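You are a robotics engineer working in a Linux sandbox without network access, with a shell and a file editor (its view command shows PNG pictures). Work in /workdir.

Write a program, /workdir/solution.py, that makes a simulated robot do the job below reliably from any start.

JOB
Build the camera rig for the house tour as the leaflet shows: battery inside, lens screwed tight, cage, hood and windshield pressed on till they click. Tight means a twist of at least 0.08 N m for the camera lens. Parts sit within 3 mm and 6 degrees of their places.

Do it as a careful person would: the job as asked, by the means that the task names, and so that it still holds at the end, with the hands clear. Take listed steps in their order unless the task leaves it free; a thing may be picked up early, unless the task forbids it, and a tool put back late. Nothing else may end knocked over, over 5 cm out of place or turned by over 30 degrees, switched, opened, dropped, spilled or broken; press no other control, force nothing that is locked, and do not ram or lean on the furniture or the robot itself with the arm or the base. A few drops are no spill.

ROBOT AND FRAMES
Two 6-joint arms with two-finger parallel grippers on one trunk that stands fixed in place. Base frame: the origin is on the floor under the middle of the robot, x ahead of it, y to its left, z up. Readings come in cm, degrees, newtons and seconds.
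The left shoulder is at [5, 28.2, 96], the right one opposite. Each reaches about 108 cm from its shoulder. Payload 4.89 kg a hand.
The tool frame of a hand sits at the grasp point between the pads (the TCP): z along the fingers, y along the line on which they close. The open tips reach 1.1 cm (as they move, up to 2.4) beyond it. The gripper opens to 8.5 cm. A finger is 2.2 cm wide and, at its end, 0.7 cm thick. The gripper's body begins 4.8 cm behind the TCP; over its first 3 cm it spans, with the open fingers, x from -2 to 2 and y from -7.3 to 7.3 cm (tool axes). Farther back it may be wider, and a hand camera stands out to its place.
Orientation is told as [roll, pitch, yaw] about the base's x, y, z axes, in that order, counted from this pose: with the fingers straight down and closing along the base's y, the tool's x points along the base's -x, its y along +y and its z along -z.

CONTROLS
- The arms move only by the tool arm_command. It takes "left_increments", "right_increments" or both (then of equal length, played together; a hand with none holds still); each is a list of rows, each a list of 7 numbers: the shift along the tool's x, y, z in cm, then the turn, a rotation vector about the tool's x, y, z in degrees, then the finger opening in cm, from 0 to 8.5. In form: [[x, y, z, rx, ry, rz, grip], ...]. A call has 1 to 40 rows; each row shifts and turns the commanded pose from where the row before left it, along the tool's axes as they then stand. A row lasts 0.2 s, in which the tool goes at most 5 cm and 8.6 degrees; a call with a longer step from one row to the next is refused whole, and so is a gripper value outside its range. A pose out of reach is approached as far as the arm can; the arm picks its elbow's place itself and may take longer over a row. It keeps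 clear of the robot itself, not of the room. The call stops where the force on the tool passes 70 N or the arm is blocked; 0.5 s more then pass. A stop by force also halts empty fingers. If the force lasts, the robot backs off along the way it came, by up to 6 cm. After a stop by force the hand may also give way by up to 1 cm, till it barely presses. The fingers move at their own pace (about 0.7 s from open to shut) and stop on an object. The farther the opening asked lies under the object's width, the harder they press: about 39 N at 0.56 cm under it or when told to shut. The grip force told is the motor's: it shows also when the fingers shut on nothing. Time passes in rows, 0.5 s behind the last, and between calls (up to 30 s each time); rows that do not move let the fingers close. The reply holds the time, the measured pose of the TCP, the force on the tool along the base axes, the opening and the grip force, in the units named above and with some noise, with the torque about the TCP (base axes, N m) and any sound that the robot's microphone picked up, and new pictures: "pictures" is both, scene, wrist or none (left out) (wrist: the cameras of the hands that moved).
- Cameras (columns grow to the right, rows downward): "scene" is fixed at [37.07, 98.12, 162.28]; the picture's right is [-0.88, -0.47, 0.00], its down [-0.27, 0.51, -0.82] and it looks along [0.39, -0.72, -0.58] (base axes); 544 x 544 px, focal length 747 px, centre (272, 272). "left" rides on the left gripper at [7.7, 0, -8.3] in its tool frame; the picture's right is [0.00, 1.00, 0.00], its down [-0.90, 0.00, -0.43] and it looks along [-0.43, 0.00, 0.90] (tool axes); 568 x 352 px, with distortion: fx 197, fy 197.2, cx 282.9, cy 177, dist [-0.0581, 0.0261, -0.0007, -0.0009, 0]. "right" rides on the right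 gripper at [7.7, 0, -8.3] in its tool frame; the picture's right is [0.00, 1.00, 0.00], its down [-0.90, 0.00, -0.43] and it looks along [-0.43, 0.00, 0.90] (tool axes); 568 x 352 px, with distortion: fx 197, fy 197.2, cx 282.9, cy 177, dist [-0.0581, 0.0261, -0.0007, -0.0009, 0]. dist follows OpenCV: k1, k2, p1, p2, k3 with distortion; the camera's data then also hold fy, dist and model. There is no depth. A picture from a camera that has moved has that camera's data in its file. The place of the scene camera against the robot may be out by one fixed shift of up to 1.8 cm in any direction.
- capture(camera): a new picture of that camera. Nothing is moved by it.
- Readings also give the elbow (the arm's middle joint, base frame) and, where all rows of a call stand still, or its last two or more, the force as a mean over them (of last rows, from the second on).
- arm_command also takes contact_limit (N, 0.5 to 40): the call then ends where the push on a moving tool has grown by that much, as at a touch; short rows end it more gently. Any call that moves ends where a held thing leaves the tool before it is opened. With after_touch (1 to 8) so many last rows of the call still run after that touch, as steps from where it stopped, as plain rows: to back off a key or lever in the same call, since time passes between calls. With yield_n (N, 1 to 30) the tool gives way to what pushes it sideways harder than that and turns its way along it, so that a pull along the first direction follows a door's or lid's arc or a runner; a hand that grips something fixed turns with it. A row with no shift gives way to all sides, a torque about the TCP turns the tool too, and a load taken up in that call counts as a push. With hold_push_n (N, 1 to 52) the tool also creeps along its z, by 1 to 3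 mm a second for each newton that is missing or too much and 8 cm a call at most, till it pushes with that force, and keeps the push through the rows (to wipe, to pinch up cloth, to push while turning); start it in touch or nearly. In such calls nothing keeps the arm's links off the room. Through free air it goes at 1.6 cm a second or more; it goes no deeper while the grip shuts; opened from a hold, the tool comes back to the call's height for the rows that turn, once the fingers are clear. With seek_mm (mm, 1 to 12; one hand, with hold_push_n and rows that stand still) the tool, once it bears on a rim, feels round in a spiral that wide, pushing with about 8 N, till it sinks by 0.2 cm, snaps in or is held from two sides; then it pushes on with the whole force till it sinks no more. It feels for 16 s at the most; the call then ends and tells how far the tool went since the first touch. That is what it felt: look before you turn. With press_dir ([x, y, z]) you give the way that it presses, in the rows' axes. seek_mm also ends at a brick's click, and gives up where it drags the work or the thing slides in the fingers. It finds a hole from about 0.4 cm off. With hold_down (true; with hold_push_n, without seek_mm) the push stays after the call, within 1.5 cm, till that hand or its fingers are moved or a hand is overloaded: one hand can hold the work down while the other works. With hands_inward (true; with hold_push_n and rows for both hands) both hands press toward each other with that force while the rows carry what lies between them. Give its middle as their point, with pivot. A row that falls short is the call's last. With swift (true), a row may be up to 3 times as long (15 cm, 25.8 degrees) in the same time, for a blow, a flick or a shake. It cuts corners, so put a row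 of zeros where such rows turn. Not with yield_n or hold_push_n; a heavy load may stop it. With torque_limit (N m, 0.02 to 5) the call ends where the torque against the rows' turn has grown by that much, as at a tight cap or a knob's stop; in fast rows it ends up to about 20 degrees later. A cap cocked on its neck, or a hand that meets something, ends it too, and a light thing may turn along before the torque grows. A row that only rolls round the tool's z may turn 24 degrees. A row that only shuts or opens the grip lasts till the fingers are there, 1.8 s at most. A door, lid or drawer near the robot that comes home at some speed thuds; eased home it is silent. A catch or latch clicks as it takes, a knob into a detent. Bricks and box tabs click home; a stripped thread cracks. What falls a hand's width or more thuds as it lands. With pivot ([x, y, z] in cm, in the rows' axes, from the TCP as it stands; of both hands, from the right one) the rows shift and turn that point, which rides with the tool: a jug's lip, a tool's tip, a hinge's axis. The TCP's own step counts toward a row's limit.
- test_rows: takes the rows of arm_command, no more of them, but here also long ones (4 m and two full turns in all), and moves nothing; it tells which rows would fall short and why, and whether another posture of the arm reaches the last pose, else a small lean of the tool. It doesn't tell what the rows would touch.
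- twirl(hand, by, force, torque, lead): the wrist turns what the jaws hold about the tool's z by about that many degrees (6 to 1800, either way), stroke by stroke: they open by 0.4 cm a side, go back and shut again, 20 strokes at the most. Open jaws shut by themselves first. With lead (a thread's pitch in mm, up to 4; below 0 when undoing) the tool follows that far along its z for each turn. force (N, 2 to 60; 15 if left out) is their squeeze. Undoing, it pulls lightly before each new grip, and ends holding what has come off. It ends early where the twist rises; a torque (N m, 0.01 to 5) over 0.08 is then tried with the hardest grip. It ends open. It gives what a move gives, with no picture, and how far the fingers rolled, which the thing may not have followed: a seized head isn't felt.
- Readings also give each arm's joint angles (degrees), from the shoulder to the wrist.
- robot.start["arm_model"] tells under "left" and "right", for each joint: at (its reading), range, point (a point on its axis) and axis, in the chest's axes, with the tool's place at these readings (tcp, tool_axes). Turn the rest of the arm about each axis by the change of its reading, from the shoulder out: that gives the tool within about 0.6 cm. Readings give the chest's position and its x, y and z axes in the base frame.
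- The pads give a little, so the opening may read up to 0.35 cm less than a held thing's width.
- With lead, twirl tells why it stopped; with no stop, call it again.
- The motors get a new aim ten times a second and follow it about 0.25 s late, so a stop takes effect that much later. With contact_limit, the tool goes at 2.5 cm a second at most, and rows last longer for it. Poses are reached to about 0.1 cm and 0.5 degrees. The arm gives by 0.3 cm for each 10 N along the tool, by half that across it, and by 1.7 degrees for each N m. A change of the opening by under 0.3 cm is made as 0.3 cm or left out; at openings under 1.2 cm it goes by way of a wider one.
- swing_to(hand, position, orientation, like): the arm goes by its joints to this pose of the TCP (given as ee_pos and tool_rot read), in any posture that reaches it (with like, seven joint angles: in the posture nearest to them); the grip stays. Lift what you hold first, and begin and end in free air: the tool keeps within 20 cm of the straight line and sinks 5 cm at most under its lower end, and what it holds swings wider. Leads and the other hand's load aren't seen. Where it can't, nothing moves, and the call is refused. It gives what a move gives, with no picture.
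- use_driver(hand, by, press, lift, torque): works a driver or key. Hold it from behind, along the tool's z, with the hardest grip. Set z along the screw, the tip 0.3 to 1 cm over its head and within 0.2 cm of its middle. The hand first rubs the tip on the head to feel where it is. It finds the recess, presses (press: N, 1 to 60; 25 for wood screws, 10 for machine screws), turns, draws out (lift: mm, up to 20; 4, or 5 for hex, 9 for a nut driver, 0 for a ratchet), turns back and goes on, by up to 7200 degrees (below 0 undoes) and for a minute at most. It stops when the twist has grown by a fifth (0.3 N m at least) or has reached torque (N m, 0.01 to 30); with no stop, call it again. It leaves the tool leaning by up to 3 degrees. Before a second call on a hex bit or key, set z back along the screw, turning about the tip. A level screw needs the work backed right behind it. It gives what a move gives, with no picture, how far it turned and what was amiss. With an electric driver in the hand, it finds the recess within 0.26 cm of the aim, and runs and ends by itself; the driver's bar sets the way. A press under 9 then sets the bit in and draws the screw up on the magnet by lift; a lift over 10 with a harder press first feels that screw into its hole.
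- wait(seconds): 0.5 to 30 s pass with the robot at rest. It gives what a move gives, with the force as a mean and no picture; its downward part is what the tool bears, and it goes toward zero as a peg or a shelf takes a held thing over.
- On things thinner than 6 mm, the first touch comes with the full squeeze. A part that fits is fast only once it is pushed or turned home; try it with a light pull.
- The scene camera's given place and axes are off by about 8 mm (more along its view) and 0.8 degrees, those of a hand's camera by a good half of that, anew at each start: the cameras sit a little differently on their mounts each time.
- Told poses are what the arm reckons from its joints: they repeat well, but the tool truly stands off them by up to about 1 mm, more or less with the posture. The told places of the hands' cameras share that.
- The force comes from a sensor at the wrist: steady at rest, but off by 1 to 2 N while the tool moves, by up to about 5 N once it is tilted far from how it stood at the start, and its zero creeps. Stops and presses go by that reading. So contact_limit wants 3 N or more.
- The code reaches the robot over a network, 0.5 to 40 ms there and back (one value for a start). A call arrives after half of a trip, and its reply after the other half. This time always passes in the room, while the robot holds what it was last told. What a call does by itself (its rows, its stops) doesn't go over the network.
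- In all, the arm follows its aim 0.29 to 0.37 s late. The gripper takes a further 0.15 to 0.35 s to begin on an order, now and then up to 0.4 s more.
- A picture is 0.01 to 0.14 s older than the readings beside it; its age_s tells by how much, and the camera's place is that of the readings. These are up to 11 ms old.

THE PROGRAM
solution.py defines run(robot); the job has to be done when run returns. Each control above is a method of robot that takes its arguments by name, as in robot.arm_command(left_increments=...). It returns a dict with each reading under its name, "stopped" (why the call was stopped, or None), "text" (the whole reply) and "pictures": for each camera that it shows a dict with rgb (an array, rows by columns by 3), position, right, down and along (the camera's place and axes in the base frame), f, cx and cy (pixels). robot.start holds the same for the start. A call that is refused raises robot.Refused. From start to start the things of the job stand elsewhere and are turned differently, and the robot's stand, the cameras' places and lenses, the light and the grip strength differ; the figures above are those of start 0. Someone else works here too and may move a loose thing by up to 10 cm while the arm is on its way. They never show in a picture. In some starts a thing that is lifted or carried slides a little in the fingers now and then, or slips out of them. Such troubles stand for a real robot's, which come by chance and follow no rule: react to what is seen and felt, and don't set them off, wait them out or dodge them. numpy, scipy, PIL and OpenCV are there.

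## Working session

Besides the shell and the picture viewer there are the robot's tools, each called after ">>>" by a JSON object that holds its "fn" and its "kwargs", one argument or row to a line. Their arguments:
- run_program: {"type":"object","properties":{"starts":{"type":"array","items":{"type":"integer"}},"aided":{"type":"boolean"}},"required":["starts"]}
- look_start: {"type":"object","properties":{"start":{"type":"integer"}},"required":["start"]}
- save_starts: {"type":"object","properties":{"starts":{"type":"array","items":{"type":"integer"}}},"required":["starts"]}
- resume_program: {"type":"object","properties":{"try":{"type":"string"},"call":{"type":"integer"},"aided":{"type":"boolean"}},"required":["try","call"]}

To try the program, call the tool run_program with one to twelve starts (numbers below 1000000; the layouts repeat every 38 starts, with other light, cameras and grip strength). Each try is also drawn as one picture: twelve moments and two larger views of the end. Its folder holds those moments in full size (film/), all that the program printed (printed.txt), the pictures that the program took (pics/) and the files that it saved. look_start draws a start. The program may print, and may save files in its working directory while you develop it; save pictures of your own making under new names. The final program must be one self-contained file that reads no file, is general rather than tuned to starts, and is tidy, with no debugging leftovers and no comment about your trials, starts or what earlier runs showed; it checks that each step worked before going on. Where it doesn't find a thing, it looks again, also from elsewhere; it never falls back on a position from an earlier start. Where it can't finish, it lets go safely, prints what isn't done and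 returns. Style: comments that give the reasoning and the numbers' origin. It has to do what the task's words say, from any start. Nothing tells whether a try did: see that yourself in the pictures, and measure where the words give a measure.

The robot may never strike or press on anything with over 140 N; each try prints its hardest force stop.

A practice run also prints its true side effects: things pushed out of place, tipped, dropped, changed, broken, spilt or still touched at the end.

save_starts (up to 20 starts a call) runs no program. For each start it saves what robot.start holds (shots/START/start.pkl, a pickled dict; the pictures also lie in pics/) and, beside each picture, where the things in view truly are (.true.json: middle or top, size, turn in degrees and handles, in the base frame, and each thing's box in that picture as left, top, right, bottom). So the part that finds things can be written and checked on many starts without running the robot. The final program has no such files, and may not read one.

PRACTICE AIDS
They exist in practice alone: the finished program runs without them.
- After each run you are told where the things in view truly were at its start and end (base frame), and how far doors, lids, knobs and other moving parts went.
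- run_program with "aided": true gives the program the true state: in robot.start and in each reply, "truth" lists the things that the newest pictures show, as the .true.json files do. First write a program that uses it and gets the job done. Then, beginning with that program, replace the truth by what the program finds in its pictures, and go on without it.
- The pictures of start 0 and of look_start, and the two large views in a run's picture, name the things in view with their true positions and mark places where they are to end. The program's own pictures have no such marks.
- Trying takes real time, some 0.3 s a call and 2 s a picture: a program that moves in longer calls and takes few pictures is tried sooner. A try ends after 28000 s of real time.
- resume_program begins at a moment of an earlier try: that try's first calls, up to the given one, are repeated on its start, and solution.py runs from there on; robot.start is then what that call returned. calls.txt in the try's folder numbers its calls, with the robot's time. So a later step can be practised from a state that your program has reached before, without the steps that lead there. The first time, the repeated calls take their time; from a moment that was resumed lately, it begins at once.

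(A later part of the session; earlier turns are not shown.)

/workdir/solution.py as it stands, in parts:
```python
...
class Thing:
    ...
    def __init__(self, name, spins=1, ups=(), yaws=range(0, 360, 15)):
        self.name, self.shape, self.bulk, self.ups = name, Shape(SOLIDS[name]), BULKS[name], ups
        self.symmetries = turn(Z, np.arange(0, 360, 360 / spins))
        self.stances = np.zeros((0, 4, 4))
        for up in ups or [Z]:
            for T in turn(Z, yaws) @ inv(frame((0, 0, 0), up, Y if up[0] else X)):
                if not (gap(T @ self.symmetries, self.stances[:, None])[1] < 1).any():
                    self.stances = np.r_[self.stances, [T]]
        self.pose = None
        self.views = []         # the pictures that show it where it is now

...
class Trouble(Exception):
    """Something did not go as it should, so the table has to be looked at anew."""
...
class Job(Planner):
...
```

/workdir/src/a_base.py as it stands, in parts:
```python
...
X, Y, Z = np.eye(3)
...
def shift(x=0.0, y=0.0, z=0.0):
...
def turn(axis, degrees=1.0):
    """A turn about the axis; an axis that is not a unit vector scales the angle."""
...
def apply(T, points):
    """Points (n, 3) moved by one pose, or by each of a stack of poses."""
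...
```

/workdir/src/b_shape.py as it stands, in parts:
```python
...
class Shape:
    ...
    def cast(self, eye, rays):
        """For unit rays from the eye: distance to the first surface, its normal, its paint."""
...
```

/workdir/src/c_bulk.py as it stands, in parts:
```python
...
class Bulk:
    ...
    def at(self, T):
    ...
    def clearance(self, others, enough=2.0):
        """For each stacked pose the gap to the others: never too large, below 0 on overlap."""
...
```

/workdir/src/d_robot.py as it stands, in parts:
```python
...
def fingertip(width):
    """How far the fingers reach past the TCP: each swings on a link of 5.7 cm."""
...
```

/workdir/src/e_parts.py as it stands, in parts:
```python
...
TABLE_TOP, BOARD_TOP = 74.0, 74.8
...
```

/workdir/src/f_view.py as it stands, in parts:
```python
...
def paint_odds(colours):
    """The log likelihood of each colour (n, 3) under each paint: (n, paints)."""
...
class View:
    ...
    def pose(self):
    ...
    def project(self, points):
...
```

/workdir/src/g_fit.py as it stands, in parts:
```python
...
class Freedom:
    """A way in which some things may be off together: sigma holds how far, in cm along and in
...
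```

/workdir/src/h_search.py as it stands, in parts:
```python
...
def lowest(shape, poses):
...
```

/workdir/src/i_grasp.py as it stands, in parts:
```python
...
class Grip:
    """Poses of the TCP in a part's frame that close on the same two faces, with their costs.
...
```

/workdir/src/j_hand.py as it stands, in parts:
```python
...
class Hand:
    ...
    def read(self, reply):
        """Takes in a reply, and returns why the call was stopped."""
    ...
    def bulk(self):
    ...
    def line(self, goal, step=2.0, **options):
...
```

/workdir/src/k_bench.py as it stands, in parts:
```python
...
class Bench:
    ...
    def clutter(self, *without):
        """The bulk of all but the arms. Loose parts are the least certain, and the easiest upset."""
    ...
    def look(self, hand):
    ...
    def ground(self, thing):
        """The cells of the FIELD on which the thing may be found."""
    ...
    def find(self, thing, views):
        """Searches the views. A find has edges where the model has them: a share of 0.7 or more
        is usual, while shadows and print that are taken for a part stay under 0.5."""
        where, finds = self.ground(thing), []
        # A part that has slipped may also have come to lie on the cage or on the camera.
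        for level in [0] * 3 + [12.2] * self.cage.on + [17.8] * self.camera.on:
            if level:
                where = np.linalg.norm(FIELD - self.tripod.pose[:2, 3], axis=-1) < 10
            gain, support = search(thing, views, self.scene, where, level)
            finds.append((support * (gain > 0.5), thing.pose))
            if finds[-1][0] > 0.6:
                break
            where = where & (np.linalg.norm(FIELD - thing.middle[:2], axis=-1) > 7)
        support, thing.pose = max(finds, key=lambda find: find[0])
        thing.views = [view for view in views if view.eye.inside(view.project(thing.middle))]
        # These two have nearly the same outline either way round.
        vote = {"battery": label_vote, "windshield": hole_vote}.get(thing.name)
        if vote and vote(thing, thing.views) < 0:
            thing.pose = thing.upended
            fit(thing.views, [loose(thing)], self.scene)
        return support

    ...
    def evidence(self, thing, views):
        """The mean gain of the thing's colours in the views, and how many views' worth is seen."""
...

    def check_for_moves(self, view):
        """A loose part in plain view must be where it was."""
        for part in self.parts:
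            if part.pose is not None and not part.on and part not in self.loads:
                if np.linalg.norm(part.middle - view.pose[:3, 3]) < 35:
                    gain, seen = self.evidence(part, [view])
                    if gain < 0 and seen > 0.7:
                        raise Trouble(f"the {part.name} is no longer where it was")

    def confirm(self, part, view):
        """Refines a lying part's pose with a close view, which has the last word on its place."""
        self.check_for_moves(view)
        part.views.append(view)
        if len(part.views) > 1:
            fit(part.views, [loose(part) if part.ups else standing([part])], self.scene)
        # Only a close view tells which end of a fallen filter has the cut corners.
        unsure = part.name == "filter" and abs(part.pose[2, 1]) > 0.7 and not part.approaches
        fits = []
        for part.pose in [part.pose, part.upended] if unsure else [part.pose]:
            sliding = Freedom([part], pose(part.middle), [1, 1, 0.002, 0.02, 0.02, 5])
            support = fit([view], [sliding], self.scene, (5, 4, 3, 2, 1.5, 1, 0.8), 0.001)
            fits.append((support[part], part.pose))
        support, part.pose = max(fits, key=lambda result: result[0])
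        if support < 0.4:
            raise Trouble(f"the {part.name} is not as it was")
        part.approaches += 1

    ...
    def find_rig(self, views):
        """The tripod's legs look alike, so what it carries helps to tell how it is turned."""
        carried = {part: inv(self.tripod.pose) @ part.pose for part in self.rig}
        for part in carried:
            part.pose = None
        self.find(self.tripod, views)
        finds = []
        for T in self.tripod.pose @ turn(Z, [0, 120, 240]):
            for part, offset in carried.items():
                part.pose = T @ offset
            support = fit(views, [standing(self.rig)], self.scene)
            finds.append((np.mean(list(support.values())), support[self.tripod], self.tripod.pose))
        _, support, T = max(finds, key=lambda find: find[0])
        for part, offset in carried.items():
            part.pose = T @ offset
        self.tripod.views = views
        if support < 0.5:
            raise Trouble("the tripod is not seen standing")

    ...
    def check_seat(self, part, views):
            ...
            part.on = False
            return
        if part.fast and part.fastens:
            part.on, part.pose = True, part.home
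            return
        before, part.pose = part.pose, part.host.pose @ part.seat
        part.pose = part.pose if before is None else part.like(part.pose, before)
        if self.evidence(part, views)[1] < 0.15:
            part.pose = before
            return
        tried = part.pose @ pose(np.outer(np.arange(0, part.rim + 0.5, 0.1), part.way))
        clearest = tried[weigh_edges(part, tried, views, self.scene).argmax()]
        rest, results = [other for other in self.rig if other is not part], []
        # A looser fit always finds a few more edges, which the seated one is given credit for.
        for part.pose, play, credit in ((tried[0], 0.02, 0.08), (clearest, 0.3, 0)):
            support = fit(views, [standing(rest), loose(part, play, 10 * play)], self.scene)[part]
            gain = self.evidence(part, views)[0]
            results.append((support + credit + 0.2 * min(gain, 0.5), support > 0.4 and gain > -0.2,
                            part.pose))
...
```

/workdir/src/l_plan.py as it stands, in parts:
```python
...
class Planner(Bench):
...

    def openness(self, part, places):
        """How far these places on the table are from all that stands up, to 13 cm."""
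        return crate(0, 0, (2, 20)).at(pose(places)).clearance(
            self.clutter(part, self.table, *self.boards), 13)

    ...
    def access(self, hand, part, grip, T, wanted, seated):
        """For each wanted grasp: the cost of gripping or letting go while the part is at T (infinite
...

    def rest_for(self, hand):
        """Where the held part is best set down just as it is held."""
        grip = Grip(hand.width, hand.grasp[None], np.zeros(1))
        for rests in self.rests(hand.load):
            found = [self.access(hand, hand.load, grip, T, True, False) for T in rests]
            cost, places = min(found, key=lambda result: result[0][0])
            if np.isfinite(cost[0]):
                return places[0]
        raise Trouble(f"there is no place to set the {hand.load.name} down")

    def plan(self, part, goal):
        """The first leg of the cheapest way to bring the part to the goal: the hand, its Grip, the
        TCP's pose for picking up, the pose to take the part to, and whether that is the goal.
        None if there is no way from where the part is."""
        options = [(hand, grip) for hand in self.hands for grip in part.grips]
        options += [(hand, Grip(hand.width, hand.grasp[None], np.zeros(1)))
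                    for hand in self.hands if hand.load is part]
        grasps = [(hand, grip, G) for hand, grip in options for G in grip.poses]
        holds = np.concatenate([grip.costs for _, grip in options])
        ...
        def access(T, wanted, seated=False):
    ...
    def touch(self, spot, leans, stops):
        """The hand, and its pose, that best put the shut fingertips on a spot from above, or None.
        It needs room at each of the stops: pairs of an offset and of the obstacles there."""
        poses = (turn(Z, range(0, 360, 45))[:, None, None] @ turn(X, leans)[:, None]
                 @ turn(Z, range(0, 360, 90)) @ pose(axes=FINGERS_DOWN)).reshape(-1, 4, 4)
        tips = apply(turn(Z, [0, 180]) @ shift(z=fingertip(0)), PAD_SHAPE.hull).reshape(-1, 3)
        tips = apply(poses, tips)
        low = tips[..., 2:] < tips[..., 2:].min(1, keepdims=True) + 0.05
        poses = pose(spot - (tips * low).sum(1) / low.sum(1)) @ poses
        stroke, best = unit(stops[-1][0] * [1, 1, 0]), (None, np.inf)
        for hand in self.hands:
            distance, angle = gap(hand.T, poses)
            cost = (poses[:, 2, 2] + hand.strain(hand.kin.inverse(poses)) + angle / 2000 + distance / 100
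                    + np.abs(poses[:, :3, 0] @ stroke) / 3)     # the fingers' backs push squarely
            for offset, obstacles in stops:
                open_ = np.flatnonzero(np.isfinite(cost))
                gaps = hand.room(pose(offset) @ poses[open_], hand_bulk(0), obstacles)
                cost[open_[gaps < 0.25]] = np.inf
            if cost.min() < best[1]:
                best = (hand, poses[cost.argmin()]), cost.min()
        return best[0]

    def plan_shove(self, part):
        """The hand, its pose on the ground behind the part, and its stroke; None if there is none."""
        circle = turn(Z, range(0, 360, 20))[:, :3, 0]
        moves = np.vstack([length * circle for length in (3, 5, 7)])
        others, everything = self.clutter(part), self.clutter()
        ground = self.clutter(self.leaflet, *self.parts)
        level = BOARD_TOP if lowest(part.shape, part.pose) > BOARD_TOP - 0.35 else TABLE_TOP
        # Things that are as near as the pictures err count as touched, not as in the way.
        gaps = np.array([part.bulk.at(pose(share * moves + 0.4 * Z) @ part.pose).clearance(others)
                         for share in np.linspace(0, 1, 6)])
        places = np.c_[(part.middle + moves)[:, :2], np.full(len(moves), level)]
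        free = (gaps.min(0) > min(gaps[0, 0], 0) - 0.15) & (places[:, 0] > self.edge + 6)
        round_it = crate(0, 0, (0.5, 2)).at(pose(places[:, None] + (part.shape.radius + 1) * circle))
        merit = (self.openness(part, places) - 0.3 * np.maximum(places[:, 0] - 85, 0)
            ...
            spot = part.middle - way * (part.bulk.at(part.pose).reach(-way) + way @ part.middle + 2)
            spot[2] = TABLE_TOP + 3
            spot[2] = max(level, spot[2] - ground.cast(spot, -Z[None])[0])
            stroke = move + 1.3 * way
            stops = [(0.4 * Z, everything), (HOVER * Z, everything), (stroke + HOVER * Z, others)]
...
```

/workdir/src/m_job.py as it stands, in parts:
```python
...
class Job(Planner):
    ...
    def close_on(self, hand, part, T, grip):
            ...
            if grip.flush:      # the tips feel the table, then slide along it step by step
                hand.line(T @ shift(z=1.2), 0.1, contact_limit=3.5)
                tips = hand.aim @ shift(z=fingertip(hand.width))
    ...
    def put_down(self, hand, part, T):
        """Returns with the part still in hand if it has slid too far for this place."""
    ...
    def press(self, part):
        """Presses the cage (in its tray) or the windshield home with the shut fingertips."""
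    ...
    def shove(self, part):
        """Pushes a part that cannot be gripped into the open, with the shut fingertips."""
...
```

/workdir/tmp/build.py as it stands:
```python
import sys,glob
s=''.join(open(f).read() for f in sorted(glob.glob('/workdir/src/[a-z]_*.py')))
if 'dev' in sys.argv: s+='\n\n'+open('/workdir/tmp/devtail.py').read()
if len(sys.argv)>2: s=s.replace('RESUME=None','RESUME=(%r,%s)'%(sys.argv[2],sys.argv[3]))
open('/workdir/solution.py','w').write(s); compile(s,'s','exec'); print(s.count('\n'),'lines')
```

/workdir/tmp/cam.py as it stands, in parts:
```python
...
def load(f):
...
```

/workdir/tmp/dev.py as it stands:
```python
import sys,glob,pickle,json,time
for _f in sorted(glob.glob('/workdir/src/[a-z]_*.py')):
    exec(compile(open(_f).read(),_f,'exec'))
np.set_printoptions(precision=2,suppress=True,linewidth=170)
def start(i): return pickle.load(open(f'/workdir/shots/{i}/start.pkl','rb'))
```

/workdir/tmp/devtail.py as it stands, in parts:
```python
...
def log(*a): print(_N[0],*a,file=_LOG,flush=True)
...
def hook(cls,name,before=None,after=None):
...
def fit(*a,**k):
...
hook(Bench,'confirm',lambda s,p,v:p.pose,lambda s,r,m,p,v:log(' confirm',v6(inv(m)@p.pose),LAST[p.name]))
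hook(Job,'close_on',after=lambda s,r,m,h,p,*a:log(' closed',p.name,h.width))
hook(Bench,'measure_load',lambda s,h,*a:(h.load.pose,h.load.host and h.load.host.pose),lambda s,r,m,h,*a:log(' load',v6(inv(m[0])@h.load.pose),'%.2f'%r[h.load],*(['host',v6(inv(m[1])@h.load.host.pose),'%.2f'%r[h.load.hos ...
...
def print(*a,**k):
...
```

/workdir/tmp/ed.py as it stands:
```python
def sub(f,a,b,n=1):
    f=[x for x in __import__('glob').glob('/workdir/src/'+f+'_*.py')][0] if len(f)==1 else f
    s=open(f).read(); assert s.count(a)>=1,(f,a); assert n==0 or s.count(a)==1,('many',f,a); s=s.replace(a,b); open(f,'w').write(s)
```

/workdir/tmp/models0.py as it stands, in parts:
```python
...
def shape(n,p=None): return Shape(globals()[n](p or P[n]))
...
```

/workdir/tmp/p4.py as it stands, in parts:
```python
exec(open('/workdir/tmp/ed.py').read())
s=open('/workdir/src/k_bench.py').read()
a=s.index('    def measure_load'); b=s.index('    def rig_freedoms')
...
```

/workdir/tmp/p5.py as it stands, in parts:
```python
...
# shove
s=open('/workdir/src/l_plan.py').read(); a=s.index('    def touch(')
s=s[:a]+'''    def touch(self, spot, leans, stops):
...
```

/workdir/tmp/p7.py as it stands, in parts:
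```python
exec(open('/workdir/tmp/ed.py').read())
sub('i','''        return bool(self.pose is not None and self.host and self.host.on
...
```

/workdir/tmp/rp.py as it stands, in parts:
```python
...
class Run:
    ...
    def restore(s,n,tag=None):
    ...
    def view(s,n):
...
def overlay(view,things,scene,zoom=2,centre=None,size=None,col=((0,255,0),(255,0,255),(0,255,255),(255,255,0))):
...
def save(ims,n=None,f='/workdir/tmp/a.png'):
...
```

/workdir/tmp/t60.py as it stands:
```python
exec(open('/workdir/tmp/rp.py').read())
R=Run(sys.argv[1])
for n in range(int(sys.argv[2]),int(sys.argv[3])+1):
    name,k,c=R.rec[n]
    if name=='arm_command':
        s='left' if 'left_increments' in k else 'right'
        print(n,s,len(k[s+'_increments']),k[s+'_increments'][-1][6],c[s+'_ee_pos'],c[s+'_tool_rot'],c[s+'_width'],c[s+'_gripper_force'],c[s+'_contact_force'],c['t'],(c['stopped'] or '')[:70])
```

>>> {"fn": "resume_program", "kwargs": {
  "try": "035_start5",
  "call": 432
}}

```text
start 5: the program ran to its end; ended at 1127 s after 38 calls; force stops 0; side effects: none; picture: runs/046_start5/film.png
truly, at the start (base frame, cm): tripod grip middle [78.5, -5.3, 79.0], turned -6.0 degrees; battery pack middle [76.0, 19.0, 77.9], turned 15.0 degrees; video camera middle [65.3, 11.0, 76.3], turned 56.0 degrees; video light middle [96.4, -44.0, 77.2], turned 105.0 degrees; light filter middle [73.9, -43.0, 77.4], turned -90.0 degrees; microphone middle [75.5, -34.9, 78.8], turned -66.0 degrees; camera cage middle [92.7, 21.3, 77.4], turned 113.0 degrees; camera lens middle [95.0, -29.6, 75.9], turned -38.0 degrees; lens hood middle [66.4, -31.1, 75.0], turned -57.0 degrees; foam windshield middle [88.4, -18.8, 75.7], turned 10.0 degrees; parts board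 middle [81.0, -35.5, 75.2], turned -90.0 degrees; parts board middle [81.0, 21.5, 75.0], turned -90.0 degrees
truly, at the end (base frame, cm): tripod grip middle [78.9, -0.7, 79.0], turned -91.0 degrees; video camera middle [76.6, -0.6, 89.0], turned -91.0 degrees; video light middle [76.5, -7.6, 89.4], turned -91.0 degrees; light filter middle [75.5, -7.6, 91.4], turned 89.0 degrees; microphone middle [77.8, 5.7, 91.3], turned -106.0 degrees; camera cage middle [76.8, -0.7, 85.4], turned -91.0 degrees; camera lens middle [73.7, -0.6, 89.6], turned 89.0 degrees; lens hood middle [71.8, -0.6, 89.6], turned -91.0 degrees; foam windshield middle [78.6, 5.5, 94.4], turned -33.0 degrees; parts board middle [81.0, 21.5, 75.0], turned -90.0 degrees; leaflet middle [109.0, -7.0, 87.3], turned -90.0 degrees
Traceback (most recent call last):
  File "solution.py", line 2599, in run
    else: _run(Rec(robot))
          ~~~~^^^^^^^^^^^^
  File "solution.py", line 2615, in _run
    job.ease_on(hand,part)
    ~~~~~~~~~~~^^^^^^^^^^^
  File "solution.py", line 2376, in ease_on
    hand.jaws(part.squeeze)
    ~~~~~~~~~^^^^^^^^^^^^^^
  File "solution.py", line 1522, in jaws
    self.follow(self.aim[None])
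    ~~~~~~~~~~~^^^^^^^^^^^^^^^^
  File "solution.py", line 1474, in follow
    stopped = self.rows(poses[first:first + 40], **options)
  File "solution.py", line 1465, in rows
    self.lose()
    ~~~~~~~~~^^
  File "solution.py", line 1357, in lose
    raise Trouble(f"the {part.name} has slipped out of the {self.side} hand")
<run_path>.Trouble: the windshield has slipped out of the right hand

calls 38 137s cpu 30s
```

```bash
cd /workdir && python tmp/lg.py 046_start5; python tmp/t60.py 046_start5 1 38 | cut -c1-160
```

```text
== 046_start5
0 !! trial (0, 0) True 
3 load [.15 -.11 .01 .02 .26 -.07] .78 host [-.04 .01 -.03 0 -.02 -.15] .80 rel [.27 -.14 4.26 .1 .48 .] 
6 load [.03 .02 -.04 -.02 .16 -.01] .83 host [.01 0 -.02 0 -.03 -.1] .81 rel [-.02 -.04 4.28 .09 .67 .] 
8 > r {cl3} [1.7, 1.9, -4.6] [row 11] 
8 at [.04 -.04 3.61 -.19 .23 -.] 
10 at [0 -.07 3.53 -.2 .2 -.] 
12 at [-.01 -.08 2.56 -.29 .22 -.] 
14 SEATED windshield [-.05 0 .03 -.01 0 -.] .77 g1.1 [-.03 .03 .11 .73 -.25 .] .87 g1.2 
14 !! on True .10783296750381055 
21 load [.09 -.14 .01 -2.03 1.46 .01] .65 host [0 .06 -.02 -.01 -.01 -.14] .51 rel [.05 -.11 4.58 -1.91 1.46 .] 
21 !! trial (0.15, 0) True 
24 load [.01 .01 -.03 .84 .01 .] .70 host [.02 .07 -.13 -.02 0 -.07] .45 rel [.05 .04 4.37 .72 .13 .] 
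27 load [0 .03 0 .3 -.1 -.05] .70 host [-.02 .13 -.09 -.02 .01 -.14] .45 rel [.04 -.06 4.26 .58 .24 -.] 
29 at [.16 -.03 3.11 -.1 -.02 .] 
31 at [.16 -.02 3.08 -.11 -.05 .] 
33 at [.12 -.04 2.04 .01 .43 .] 
35 UNSEATED windshield [.07 -.05 .01 -.02 -.02 -.] .39 g-.3 [.08 -.12 .08 .38 -.08 -.] .44 g-.3 
38 !! Traceback (most recent call last): 
38 !! calls 38 137s cpu 30s 
1 right 1 2.3 [75.52, 6.76, 97.83] [-6.0, -75.1, -10.3] 2.44 3.1 [1.2, 1.9, -5.9] 1058.3 
4 right 1 2.3 [75.41, 6.48, 97.91] [-6.0, -75.1, -10.3] 2.44 2.9 [1.7, 1.8, -5.7] 1061.7 
7 right 1 2.3 [75.42, 6.51, 97.99] [-4.1, -75.2, -12.1] 2.44 3.2 [1.8, 2.1, -5.5] 1065.1 
8 right 13 2.3 [75.4, 6.51, 97.23] [-4.1, -75.3, -12.2] 2.44 3.4 [1.7, 1.9, -4.6] 1067.8 stopped in row 11 (right hand): the force on the tool changed by as mu
9 right 1 2.8 [75.4, 6.51, 97.23] [-4.1, -75.3, -12.1] 2.84 1.9 [1.7, 1.9, -5.4] 1069.4 
10 right 2 2.8 [75.43, 6.47, 97.15] [-4.0, -75.3, -12.2] 2.84 1.4 [1.6, 2.2, -3.6] 1070.5 
11 right 1 3.26 [75.42, 6.46, 97.08] [-4.0, -75.3, -12.2] 3.25 0.0 [1.6, 1.7, -5.5] 1071.5 
12 right 10 3.26 [75.43, 6.46, 96.18] [-4.0, -75.4, -12.2] 3.28 0.8 [1.8, 1.8, -4.3] 1074.2 
15 right 1 4.2 [75.43, 6.46, 96.16] [-4.0, -75.3, -12.2] 4.24 0.1 [1.5, 1.7, -5.8] 1077.4 
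16 right 9 4.2 [75.42, 6.66, 93.66] [-5.8, -75.3, -10.5] 4.24 0.0 [1.7, 2.0, -5.2] 1079.9 
17 right 1 3.1 [75.42, 6.65, 93.66] [-5.9, -75.3, -10.4] 2.96 1.6 [1.4, 1.6, -5.3] 1081.3 
18 right 15 3.1 [75.34, 6.66, 98.15] [-5.8, -75.2, -10.4] 2.96 1.4 [1.9, 1.9, -6.4] 1085.0 
19 right 1 2.3 [75.34, 6.66, 98.14] [-5.9, -75.2, -10.4] 2.4 3.2 [1.8, 1.9, -6.6] 1086.3 
22 right 1 2.3 [75.31, 6.58, 97.9] [-2.5, -73.2, -13.6] 2.4 3.6 [1.7, 1.9, -6.1] 1094.0 
25 right 1 2.3 [75.35, 6.58, 97.82] [-2.9, -73.7, -13.3] 2.4 3.5 [1.3, 1.8, -5.8] 1101.3 
28 right 1 2.3 [75.29, 6.71, 97.9] [-1.4, -74.2, -14.7] 2.4 4.0 [1.5, 1.6, -5.9] 1109.2 
29 right 13 2.3 [75.29, 6.7, 96.65] [-1.4, -74.3, -14.8] 2.4 3.4 [1.3, 1.8, -5.7] 1112.4 
30 right 1 2.8 [75.29, 6.7, 96.65] [-1.4, -74.2, -14.7] 2.84 1.7 [1.4, 1.8, -5.6] 1113.7 
31 right 2 2.8 [75.28, 6.69, 96.62] [-1.3, -74.3, -14.8] 2.84 1.3 [1.5, 1.8, -2.8] 1114.8 
32 right 1 3.26 [75.31, 6.68, 96.5] [-3.1, -74.3, -13.1] 3.32 0.1 [1.7, 1.6, -5.3] 1116.0 
33 right 10 3.26 [75.3, 6.68, 95.58] [-3.1, -74.3, -13.1] 3.28 0.1 [1.6, 1.8, -5.1] 1118.7 
36 right 7 3.26 [75.31, 6.68, 97.43] [-3.2, -74.3, -13.0] 3.28 0.1 [1.5, 2.1, -6.1] 1122.8 
37 right 1 2.3 [75.31, 6.68, 97.43] [-3.1, -74.3, -13.0] 2.28 0.0 [1.6, 2.0, -5.9] 1124.1 
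38 right 6 2.3 [75.25, 6.71, 102.35] [-3.2, -74.2, -13.0] 2.28 0.1 [1.8, 2.0, -6.1] 1126.8 
```

View /workdir/runs/046_start5/film.png

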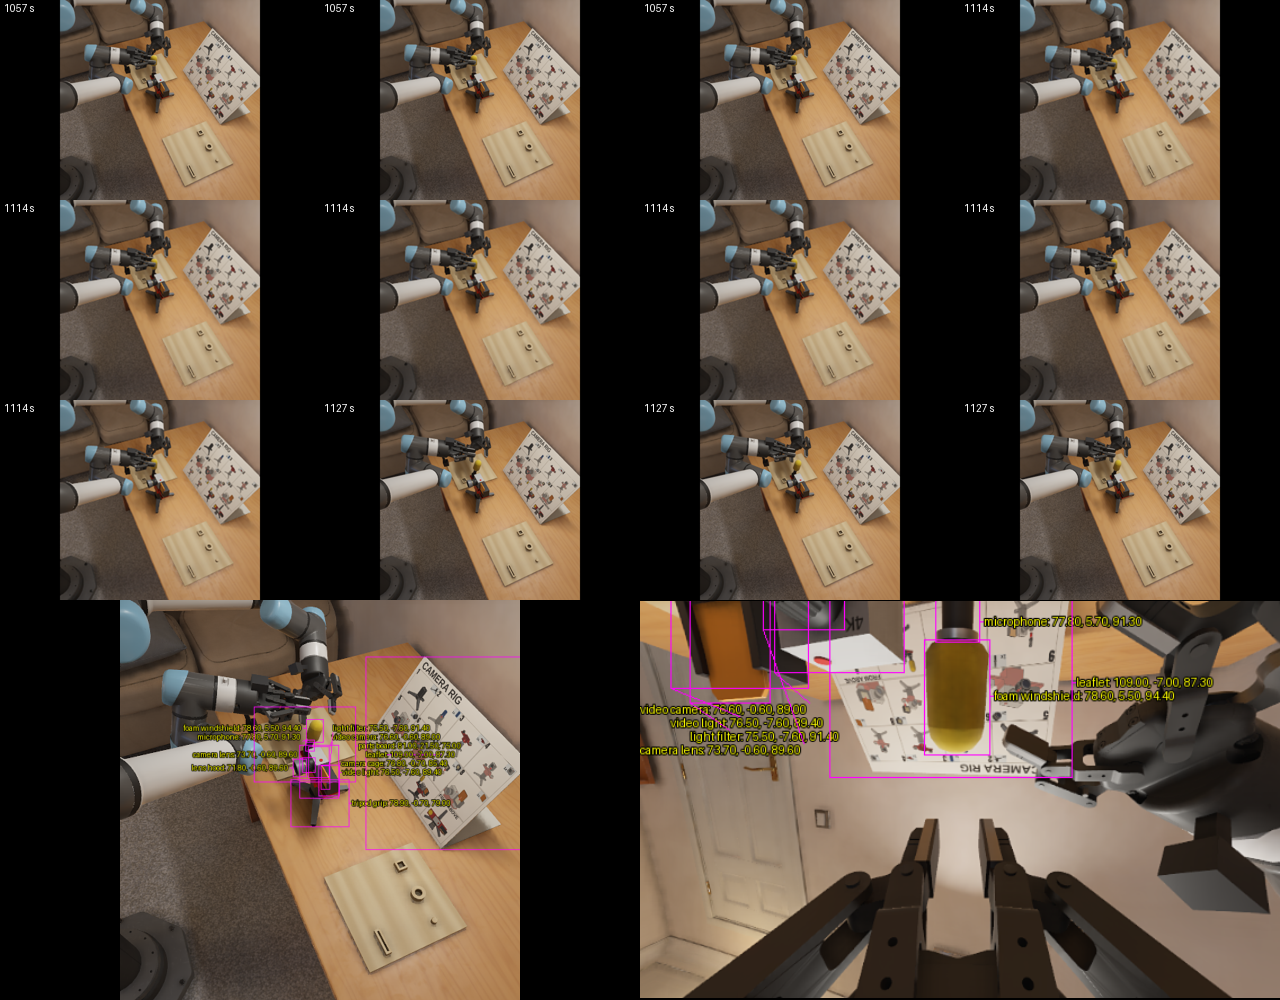

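```bash
cd /workdir && sed -n '362,365p' runs/044_start79/calls.txt | cut -c1-150; python - <<'E'
exec(open('/workdir/tmp/ed.py').read())
sub('/workdir/tmp/devtail.py',"hook(Job,'close_on'","hook(Planner,'plan_shove',after=lambda s,r,m,p:r and log('shove',p.name,r[0].side,r[1][:3,3],r[1][:3,2],r[2]))\nhook(Job,'close_on'")
E
python tmp/build.py dev 044_start79 363; cat tmp/o1.txt | tail -8
```

```text
362 820.7 s arm_command
363 820.7 s capture
364 833.8 s arm_command
365 837.0 s arm_command
2602 lines
044_start78 326 2 microphone [-0.08  1.94  2.37 23.52  0.65 -0.31] 0.62 -> [-0.11  2.98  1.73 27.53  0.89 -0.4 ] 0.61
044_start78 391 2 microphone [-0.05 -0.51  2.19 21.62  1.87  0.03] 0.38 -> [  0.51  -7.84   4.7  -75.59  -3.61   0.57] 0.89
/workdir/runs/044_start78 25 6
/workdir/runs/044_start79 14 1
/workdir/runs/044_start80 20 2
044_start83 361 2 windshield [ -0.39   0.62  -1.51 -16.84  -9.47   0.07] 0.47 -> [ 0.12  0.06 -3.1   0.52 -0.28 -0.03] 0.75
044_start83 365 2 windshield [-0.1   0.21 -0.98 16.73  8.95 -0.14] 0.72 -> [-0.18  0.31 -0.88 23.18 13.98  0.37] 0.72
/workdir/runs/044_start83 25 0
```

>>> {"fn": "resume_program", "kwargs": {
  "try": "044_start79",
  "call": 363
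}}

```text
start 79: the program ran to its end; ended at 2198 s after 669 calls; force stops 0; side effects: none; picture: runs/047_start79/film.png
truly, at the start (base frame, cm): tripod grip middle [80.0, 9.9, 79.0], turned -9.0 degrees; battery pack middle [94.0, 38.6, 77.9], turned -5.0 degrees; video camera middle [78.3, 51.8, 76.6], turned -127.0 degrees; video light middle [96.8, -8.7, 78.0], turned 73.0 degrees; light filter middle [78.9, -23.0, 77.4], turned -90.0 degrees; microphone middle [89.3, -14.5, 78.8], turned -38.0 degrees; camera cage middle [78.5, 42.7, 77.4], turned 167.0 degrees; camera lens middle [82.0, -9.0, 76.3], turned -151.0 degrees; lens hood middle [74.8, -6.2, 75.8], turned -175.0 degrees; foam windshield middle [100.6, -15.2, 76.9], turned -180.0 degrees; parts board middle [86.0, -15.5, 75.2], turned -90.0 degrees
truly, at the end (base frame, cm): tripod grip middle [79.9, 11.5, 79.0], turned -89.0 degrees; video camera middle [77.6, 11.4, 89.0], turned -89.0 degrees; video light middle [77.7, 4.6, 89.4], turned -89.0 degrees; light filter middle [84.5, -40.9, 74.1], turned -30.0 degrees; microphone middle [89.3, -14.5, 78.8], turned -38.0 degrees; camera cage middle [77.8, 11.4, 85.4], turned -89.0 degrees; camera lens middle [74.8, 11.4, 89.6], turned 91.0 degrees; lens hood middle [72.9, 11.3, 89.6], turned 91.0 degrees; foam windshield middle [100.6, -15.2, 76.9], turned -180.0 degrees; parts board middle [83.8, 42.7, 75.0], turned -105.0 degrees
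Looking again, since the filter is no longer where it was.
Looking again, since the filter is no longer where it was.
Looking again, since the filter is no longer where it was.
Looking again, since the filter is no longer where it was.
Looking again, since the filter is no longer where it was.
Looking again, since the filter is no longer where it was.
Looking again, since the filter is no longer where it was.
Looking again, since the filter is no longer where it was.
Looking again, since the filter is no longer where it was.
Looking again, since the filter is no longer where it was.
Looking again, since the filter is no longer where it was.
Looking again, since the filter is no longer where it was.
Giving up, since the filter is no longer where it was.
Not done: filter, microphone, windshield
calls 669 2588s cpu 248s
```

```bash
cd /workdir; python tmp/lg.py 047_start79 0 200 | grep -v SEATED | head -50
```

```text
== 047_start79
55 plan filter right w4.6 lean 18 (rest, array([84.5 , -43.66, 74.44]), array([., 1., .])) 1021s 
58 confirm [.09 -.04 0 -.32 -.79 .06] .64 
67 closed filter 4.59 
68 plan filter right held (rest, array([83.17, -43.3 , 74.44]), array([., 1., .])) 1063s 
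72 load [0 .03 -.01 1.26 .01 .] .69 
74 > r {cl3.5} [-.5, .1, .9] [row 9] 
77 plan filter right w4.6 lean 0 final 1092s 
80 !! Looking again, since the filter is no longer where it was. 
129 plan filter right w4.6 lean 2 final 1212s 
132 !! Looking again, since the filter is no longer where it was. 
179 plan filter right w4.6 lean 2 final 1338s 
182 !! Looking again, since the filter is no longer where it was. 
```

```bash
cd /workdir && cat > tmp/t80.py <<'E'
exec(open('/workdir/tmp/rp.py').read())
R=Run('047_start79'); ims=[]
for n in (80,132):
    J=R.restore(n); p=J.parts[7]; v=R.view(n); print(J.evidence(p,[v]),v.eye.gain)
    px=v.project(p.middle).astype(int); c=v.rgb[px[1]-4:px[1]+4,px[0]-4:px[0]+4].reshape(-1,3).mean(0)*v.eye.gain; print(c,paint_odds(c[None])[0])
    c=v.rgb[px[1]-4:px[1]+4,px[0]+50:px[0]+58].reshape(-1,3).mean(0)*v.eye.gain; print(c,paint_odds(c[None])[0])
    print(fit([v],[Freedom([p],pose(p.middle),[1,1,.002,.02,.02,5])],J.scene,(5,4,3,2,1.5,1,.8),.001)[p])
    ims.append(overlay(v,[p],J.scene,1.6))
save(ims)
E
python tmp/t80.py
```

```text
(np.float64(-1.3697591482424267), np.float64(1.0)) [1.09 1.06 1.06]
[233.86 200.61 178.31] [-2.66 -0.55  1.45  0.48 -2.84 -2.56 -1.34 -1.6  -2.12 -2.84 -0.36  2.86  2.18 -0.58 -0.29]
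[201.4  156.58 110.87] [-2.25 -2.11 -1.39 -0.23 -2.61 -2.54 -2.57 -2.57  1.46 -1.47  1.88 -1.57  1.53  3.4  -1.6 ]
0.48704221548907994
(np.float64(-1.3498217451806163), np.float64(1.0)) [1.09 1.06 1.06]
[234.12 197.68 171.56] [-2.77 -0.82  0.96  0.05 -2.96 -2.69 -1.8  -2.02 -1.78 -2.95  0.01  2.32  2.54 -0.   -0.37]
[204.01 158.11 111.34] [-2.28 -2.15 -1.48 -0.37 -2.6  -2.54 -2.57 -2.56  1.45 -1.42  1.74 -1.64  1.42  3.46 -1.68]
0.5972744341393907
```

View /workdir/tmp/a.png

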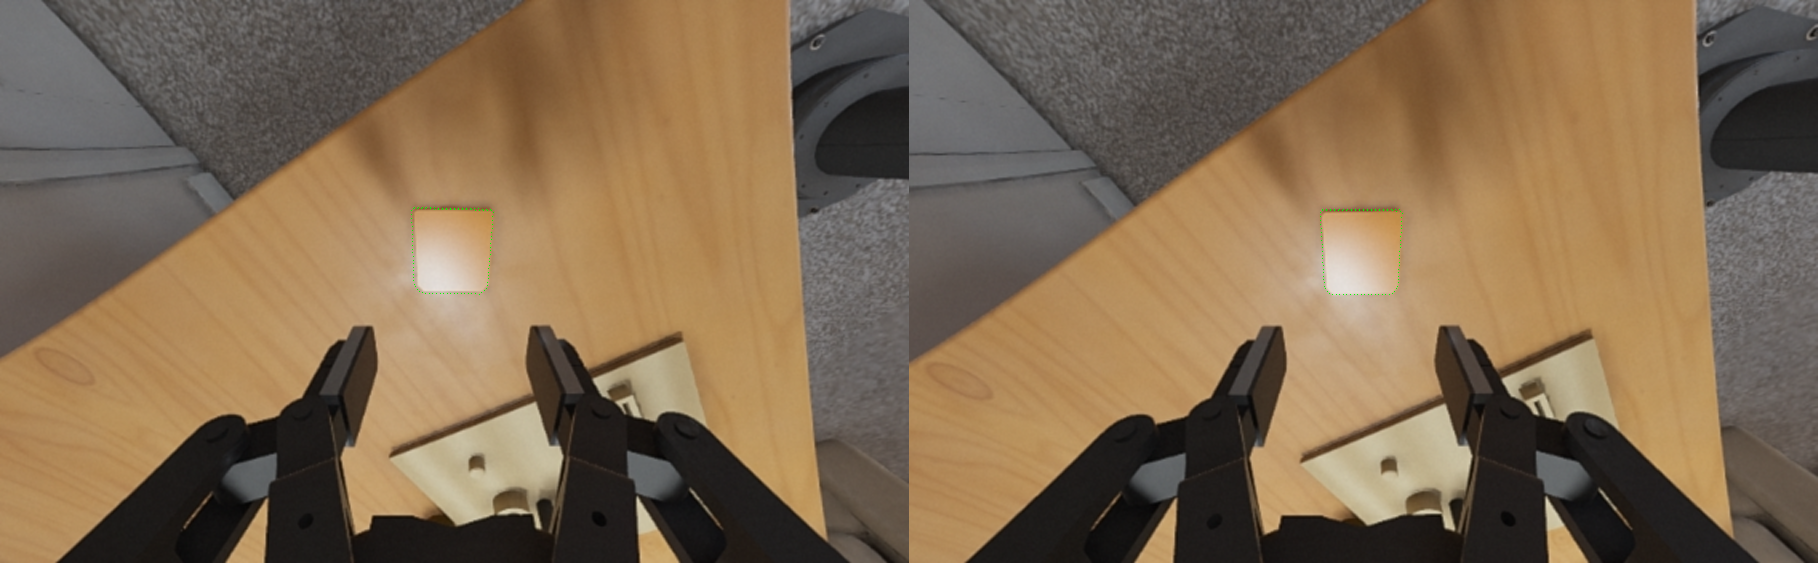

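```bash
cd /workdir && cat > tmp/p8.py <<'E'
exec(open('/workdir/tmp/ed.py').read())
s=open('/workdir/src/k_bench.py').read()
a=s.index('    def check_for_moves'); b=s.index('    def confirm')
s=s[:a]+'''    def doubt(self, part):
        """Calls for a new survey, unless the last one has found the part where it was thought to
        be: glare on a glossy face misleads one view, and would do so again."""
        if not part.doubted:
            part.doubted = True
            raise Trouble(f"the {part.name} seems no longer to be where it was")

    def check_for_moves(self, view):
        """A loose part in plain view must be where it was."""
        for part in self.parts:
            if part.pose is not None and not part.on and part not in self.loads:
                if np.linalg.norm(part.middle - view.pose[:3, 3]) < 35:
                    gain, seen = self.evidence(part, [view])
                    if gain < 0 and seen > 0.7:
                        self.doubt(part)

'''+s[b:]
open('/workdir/src/k_bench.py','w').write(s)
sub('k','''        fits = []
        for part.pose in [part.pose, part.upended] if unsure else [part.pose]:
''','''        before, fits = part.pose, []
        for part.pose in [before, part.upended] if unsure else [before]:
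''')
sub('k','''            raise Trouble(f"the {part.name} is not as it was")
''','''            part.pose = before
            self.doubt(part)
''')
sub('k','''        support, thing.pose = max(finds, key=lambda find: find[0])
''','''        support, thing.pose = max(finds, key=lambda find: find[0])
        thing.doubted = False
''')
sub('e','''        self.pose = None
''','''        self.pose, self.doubted = None, False
''')
E
python tmp/p8.py; python tmp/build.py dev 044_start79 363; cat >> solution.py <<'E'

_adv=Job.advance
def _a(s,p,n=[0]):
    n[0]+=1
    if n[0]==1: p.approaches=4
    if p.name=='microphone': raise SystemError('enough')
    return _adv(s,p)
Job.advance=_a
E
```

```text
2611 lines
```

>>> {"fn": "resume_program", "kwargs": {
  "try": "044_start79",
  "call": 363
}}

```text
start 79: the program ran to its end; ended at 1580 s after 315 calls; force stops 0; side effects: rig filter is still touched; picture: runs/048_start79/film.png
truly, at the start (base frame, cm): tripod grip middle [80.0, 9.9, 79.0], turned -9.0 degrees; battery pack middle [94.0, 38.6, 77.9], turned -5.0 degrees; video camera middle [78.3, 51.8, 76.6], turned -127.0 degrees; video light middle [96.8, -8.7, 78.0], turned 73.0 degrees; light filter middle [78.9, -23.0, 77.4], turned -90.0 degrees; microphone middle [89.3, -14.5, 78.8], turned -38.0 degrees; camera cage middle [78.5, 42.7, 77.4], turned 167.0 degrees; camera lens middle [82.0, -9.0, 76.3], turned -151.0 degrees; lens hood middle [74.8, -6.2, 75.8], turned -175.0 degrees; foam windshield middle [100.6, -15.2, 76.9], turned -180.0 degrees; parts board middle [86.0, -15.5, 75.2], turned -90.0 degrees
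truly, at the end (base frame, cm): tripod grip middle [79.9, 11.5, 79.0], turned -89.0 degrees; video camera middle [77.6, 11.4, 89.0], turned -89.0 degrees; video light middle [77.7, 4.6, 89.4], turned -89.0 degrees; light filter middle [71.8, -50.6, 86.3], turned 129.0 degrees; microphone middle [89.3, -14.5, 78.8], turned -38.0 degrees; camera cage middle [77.8, 11.4, 85.4], turned -89.0 degrees; camera lens middle [74.8, 11.4, 89.6], turned 91.0 degrees; lens hood middle [72.9, 11.3, 89.6], turned 91.0 degrees; foam windshield middle [100.6, -15.2, 76.9], turned -180.0 degrees; parts board middle [86.0, -15.5, 75.2], turned -90.0 degrees; parts board middle [83.8, 42.7, 75.0], turned -105.0 degrees
Looking again, since no grasp brings the filter to its place.
Looking again, since no grasp brings the filter to its place.
Looking again, since no grasp brings the filter to its place.
Looking again, since no grasp brings the filter to its place.
Looking again, since no grasp brings the filter to its place.
Looking again, since no grasp brings the filter to its place.
Looking again, since no grasp brings the filter to its place.
Looking again, since no grasp brings the filter to its place.
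Looking again, since no grasp brings the filter to its place.
Looking again, since no grasp brings the filter to its place.
Looking again, since no grasp brings the filter to its place.
Looking again, since no grasp brings the filter to its place.
Giving up, since no grasp brings the filter to its place.
The right hand stays where it is, since there is no place to set the filter down.
Not done: filter, microphone, windshield
calls 315 1136s cpu 230s
```

```bash
cd /workdir; python tmp/lg.py 048_start79 0 140 | grep -v SEATED | head -50
```

```text
== 048_start79
46 plan filter right w4.6 lean 18 (rest, array([84.5 , -43.66, 74.44]), array([., -1., .])) 119s 
46 !! Looking again, since no grasp brings the filter to its place. 
88 plan filter right w4.6 lean 17 (rest, array([84.5 , -43.66, 74.44]), array([., 1., .])) 243s 
91 confirm [.12 -.05 .02 -.4 -.95 .19] .64 
100 closed filter 4.59 
101 !! Looking again, since no grasp brings the filter to its place. 
123 !! Looking again, since no grasp brings the filter to its place. 
```

```bash
cd /workdir && cat > tmp/p9.py <<'E'
exec(open('/workdir/tmp/ed.py').read())
sub('l','''    def openness(self, part, places):''','''    def ground_under(self, spot):
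        """The height of the table, or of a board or its socket, at this spot."""
        eye = np.r_[spot[:2], TABLE_TOP + 3]
        return eye[2] - self.clutter(self.leaflet, *self.parts).cast(eye, -Z[None])[0]

    def openness(self, part, places):''')
sub('l','''        ground = self.clutter(self.leaflet, *self.parts)
''','')
sub('l','''            spot[2] = TABLE_TOP + 3
            spot[2] = max(level, spot[2] - ground.cast(spot, -Z[None])[0])
''','''            spot[2] = max(level, self.ground_under(spot))
''')
s=open('/workdir/src/l_plan.py').read()
a=s.index('    def rest_for'); b=s.index('    def plan(')
s=s[:a]+'''    def rest_for(self, hand):
        """Where the held part is best set down just as it is held; a little over the ground, if the
        fingers reach past it."""
        grip = Grip(hand.width, hand.grasp[None], np.zeros(1))
        for spare in (0, 0.7, 1.4):
            for rests in itertools.islice(self.rests(hand.load), 12):
                found = [self.access(hand, hand.load, grip, T, True, False)
                         for T in shift(z=spare) @ rests]
                cost, places = min(found, key=lambda result: result[0][0])
                if np.isfinite(cost[0]):
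                    return places[0]
        raise Trouble(f"there is no place to set the {hand.load.name} down")

'''+s[b:]
open('/workdir/src/l_plan.py','w').write(s)
sub('m','''        part.pose = T
        part.views = [self.look(hand)]''','''        part.pose = shift(z=self.ground_under(apply(T, part.shape.middle)) - lowest(part.shape, T)) @ T
        part.views = [self.look(hand)]''')
sub('m','''        for hand in self.hands:
            if hand.load not in (None, part):
                return self.put_down(hand, hand.load, self.rest_for(hand))
        if part.on:
            if part is self.lens:
                raise Trouble("the lens is on but not tight")
            return self.press(part)
        leg = self.plan(part, goal)
        if part not in self.loads and not part.lodged and (not leg or part.approaches > 3):
            return self.shove(part)
''','''        leg = None if part.on else self.plan(part, goal)
        for hand in self.hands:
            if hand.load and (hand.load is not part or not leg):
                return self.put_down(hand, hand.load, self.rest_for(hand))
        if part.on:
            if part is self.lens:
                raise Trouble("the lens is on but not tight")
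            return self.press(part)
        if not part.lodged and (not leg or part.approaches > 3):
            return self.shove(part)
''')
sub('m',"hand.line(T @ shift(z=1.2), 0.1, contact_limit=3.5)","hand.line(T @ shift(z=1.0), 0.1, contact_limit=3.5)")
E
python tmp/p9.py; cat > tmp/t81.py <<'E'
exec(open('/workdir/tmp/rp.py').read())
R=Run('048_start79'); J=R.restore(101,'advance'); h=J.hands[1]; print(h.grasp, apply(h.grasp,fingertip(h.width)*Z)); t=time.time(); print(J.rest_for(h),time.time()-t)
J=R.restore(46,'advance'); part=J.parts[7]; print(part.pose,lowest(part.shape,part.pose))
circle = turn(Z, range(0, 360, 20))[:, :3, 0]
moves = np.vstack([length * circle for length in (3, 5, 7)])
gaps = np.array([part.bulk.at(pose(share * moves + 0.4 * Z) @ part.pose).clearance(J.clutter(part)) for share in np.linspace(0, 1, 6)])
print(gaps[:,:18]); print(J.plan_shove(part))
print([(t.name,t.middle) for t in J.scene])
E
python tmp/t81.py
```

```text
[[ 0.   -1.    0.    0.  ]
 [-0.   -0.   -1.    1.67]
 [ 1.    0.   -0.    1.71]
 [ 0.    0.    0.    1.  ]] [ 0.01 -0.5   1.71]
[[ -0.87   0.     0.5   87.67]
 [  0.5    0.     0.87 -34.3 ]
 [  0.     1.     0.    75.14]
 [  0.     0.     0.     1.  ]] 0.8652324676513672
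[[ 0.63 -0.3  -0.72 91.43]
 [-0.75  0.   -0.66 -6.72]
 [ 0.2   0.95 -0.23 76.56]
 [ 0.    0.    0.    1.  ]] 74.83884482067852
[[ 0.38  0.38  0.38  0.38  0.38  0.38  0.38  0.38  0.38  0.38  0.38  0.38  0.38  0.38  0.38  0.38  0.38  0.38]
 [ 0.21  0.23  0.26  0.31  0.37  0.38  0.38  0.38  0.38  0.38  0.38  0.38  0.38  0.38  0.36  0.3   0.26  0.23]
 [ 0.03  0.06  0.12  0.22  0.34  0.38  0.38  0.38  0.38  0.38  0.38  0.38  0.38  0.38  0.26  0.21  0.12  0.05]
 [-0.15 -0.11 -0.02  0.13  0.31  0.37  0.38  0.38  0.38  0.38  0.38  0.38  0.29 -0.12 -0.33 -0.17 -0.03 -0.12]
 [-0.33 -0.29 -0.16  0.04  0.28  0.37  0.37  0.37  0.38  0.38  0.38  0.38  0.01 -0.64 -0.92 -0.27 -0.17 -0.29]
 [-0.51 -0.46 -0.3  -0.05  0.25  0.37  0.37  0.37  0.38  0.38  0.38  0.38 -0.17 -1.09 -1.35 -0.37 -0.3  -0.46]]
None
[('table', array([105.14,  12.57,  72.51])), ('leaflet', array([113.38,  19.66,  87.3 ])), ('left board', array([83.83, 42.59, 74.97])), ('right board', array([ 85.99, -15.57,  75.18])), ('tripod', array([79.87, 11.34, 79.21])), ('battery', array([77.88, 11.29, 82.32])), ('cage', array([77.89, 11.29, 85.41])), ('camera', array([77.64, 11.29, 89.03])), ('lens', array([74.8 , 11.22, 89.59])), ('hood', array([72.92, 11.18, 89.6 ])), ('light', array([77.78,  4.39, 89.43])), ('filter', array([89.52, -8.47, 75.96])), ('microphone', array([ 89.3 , -14.59,  78.79])), ('windshield', array([100.62, -15.38,  76.39]))]
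```

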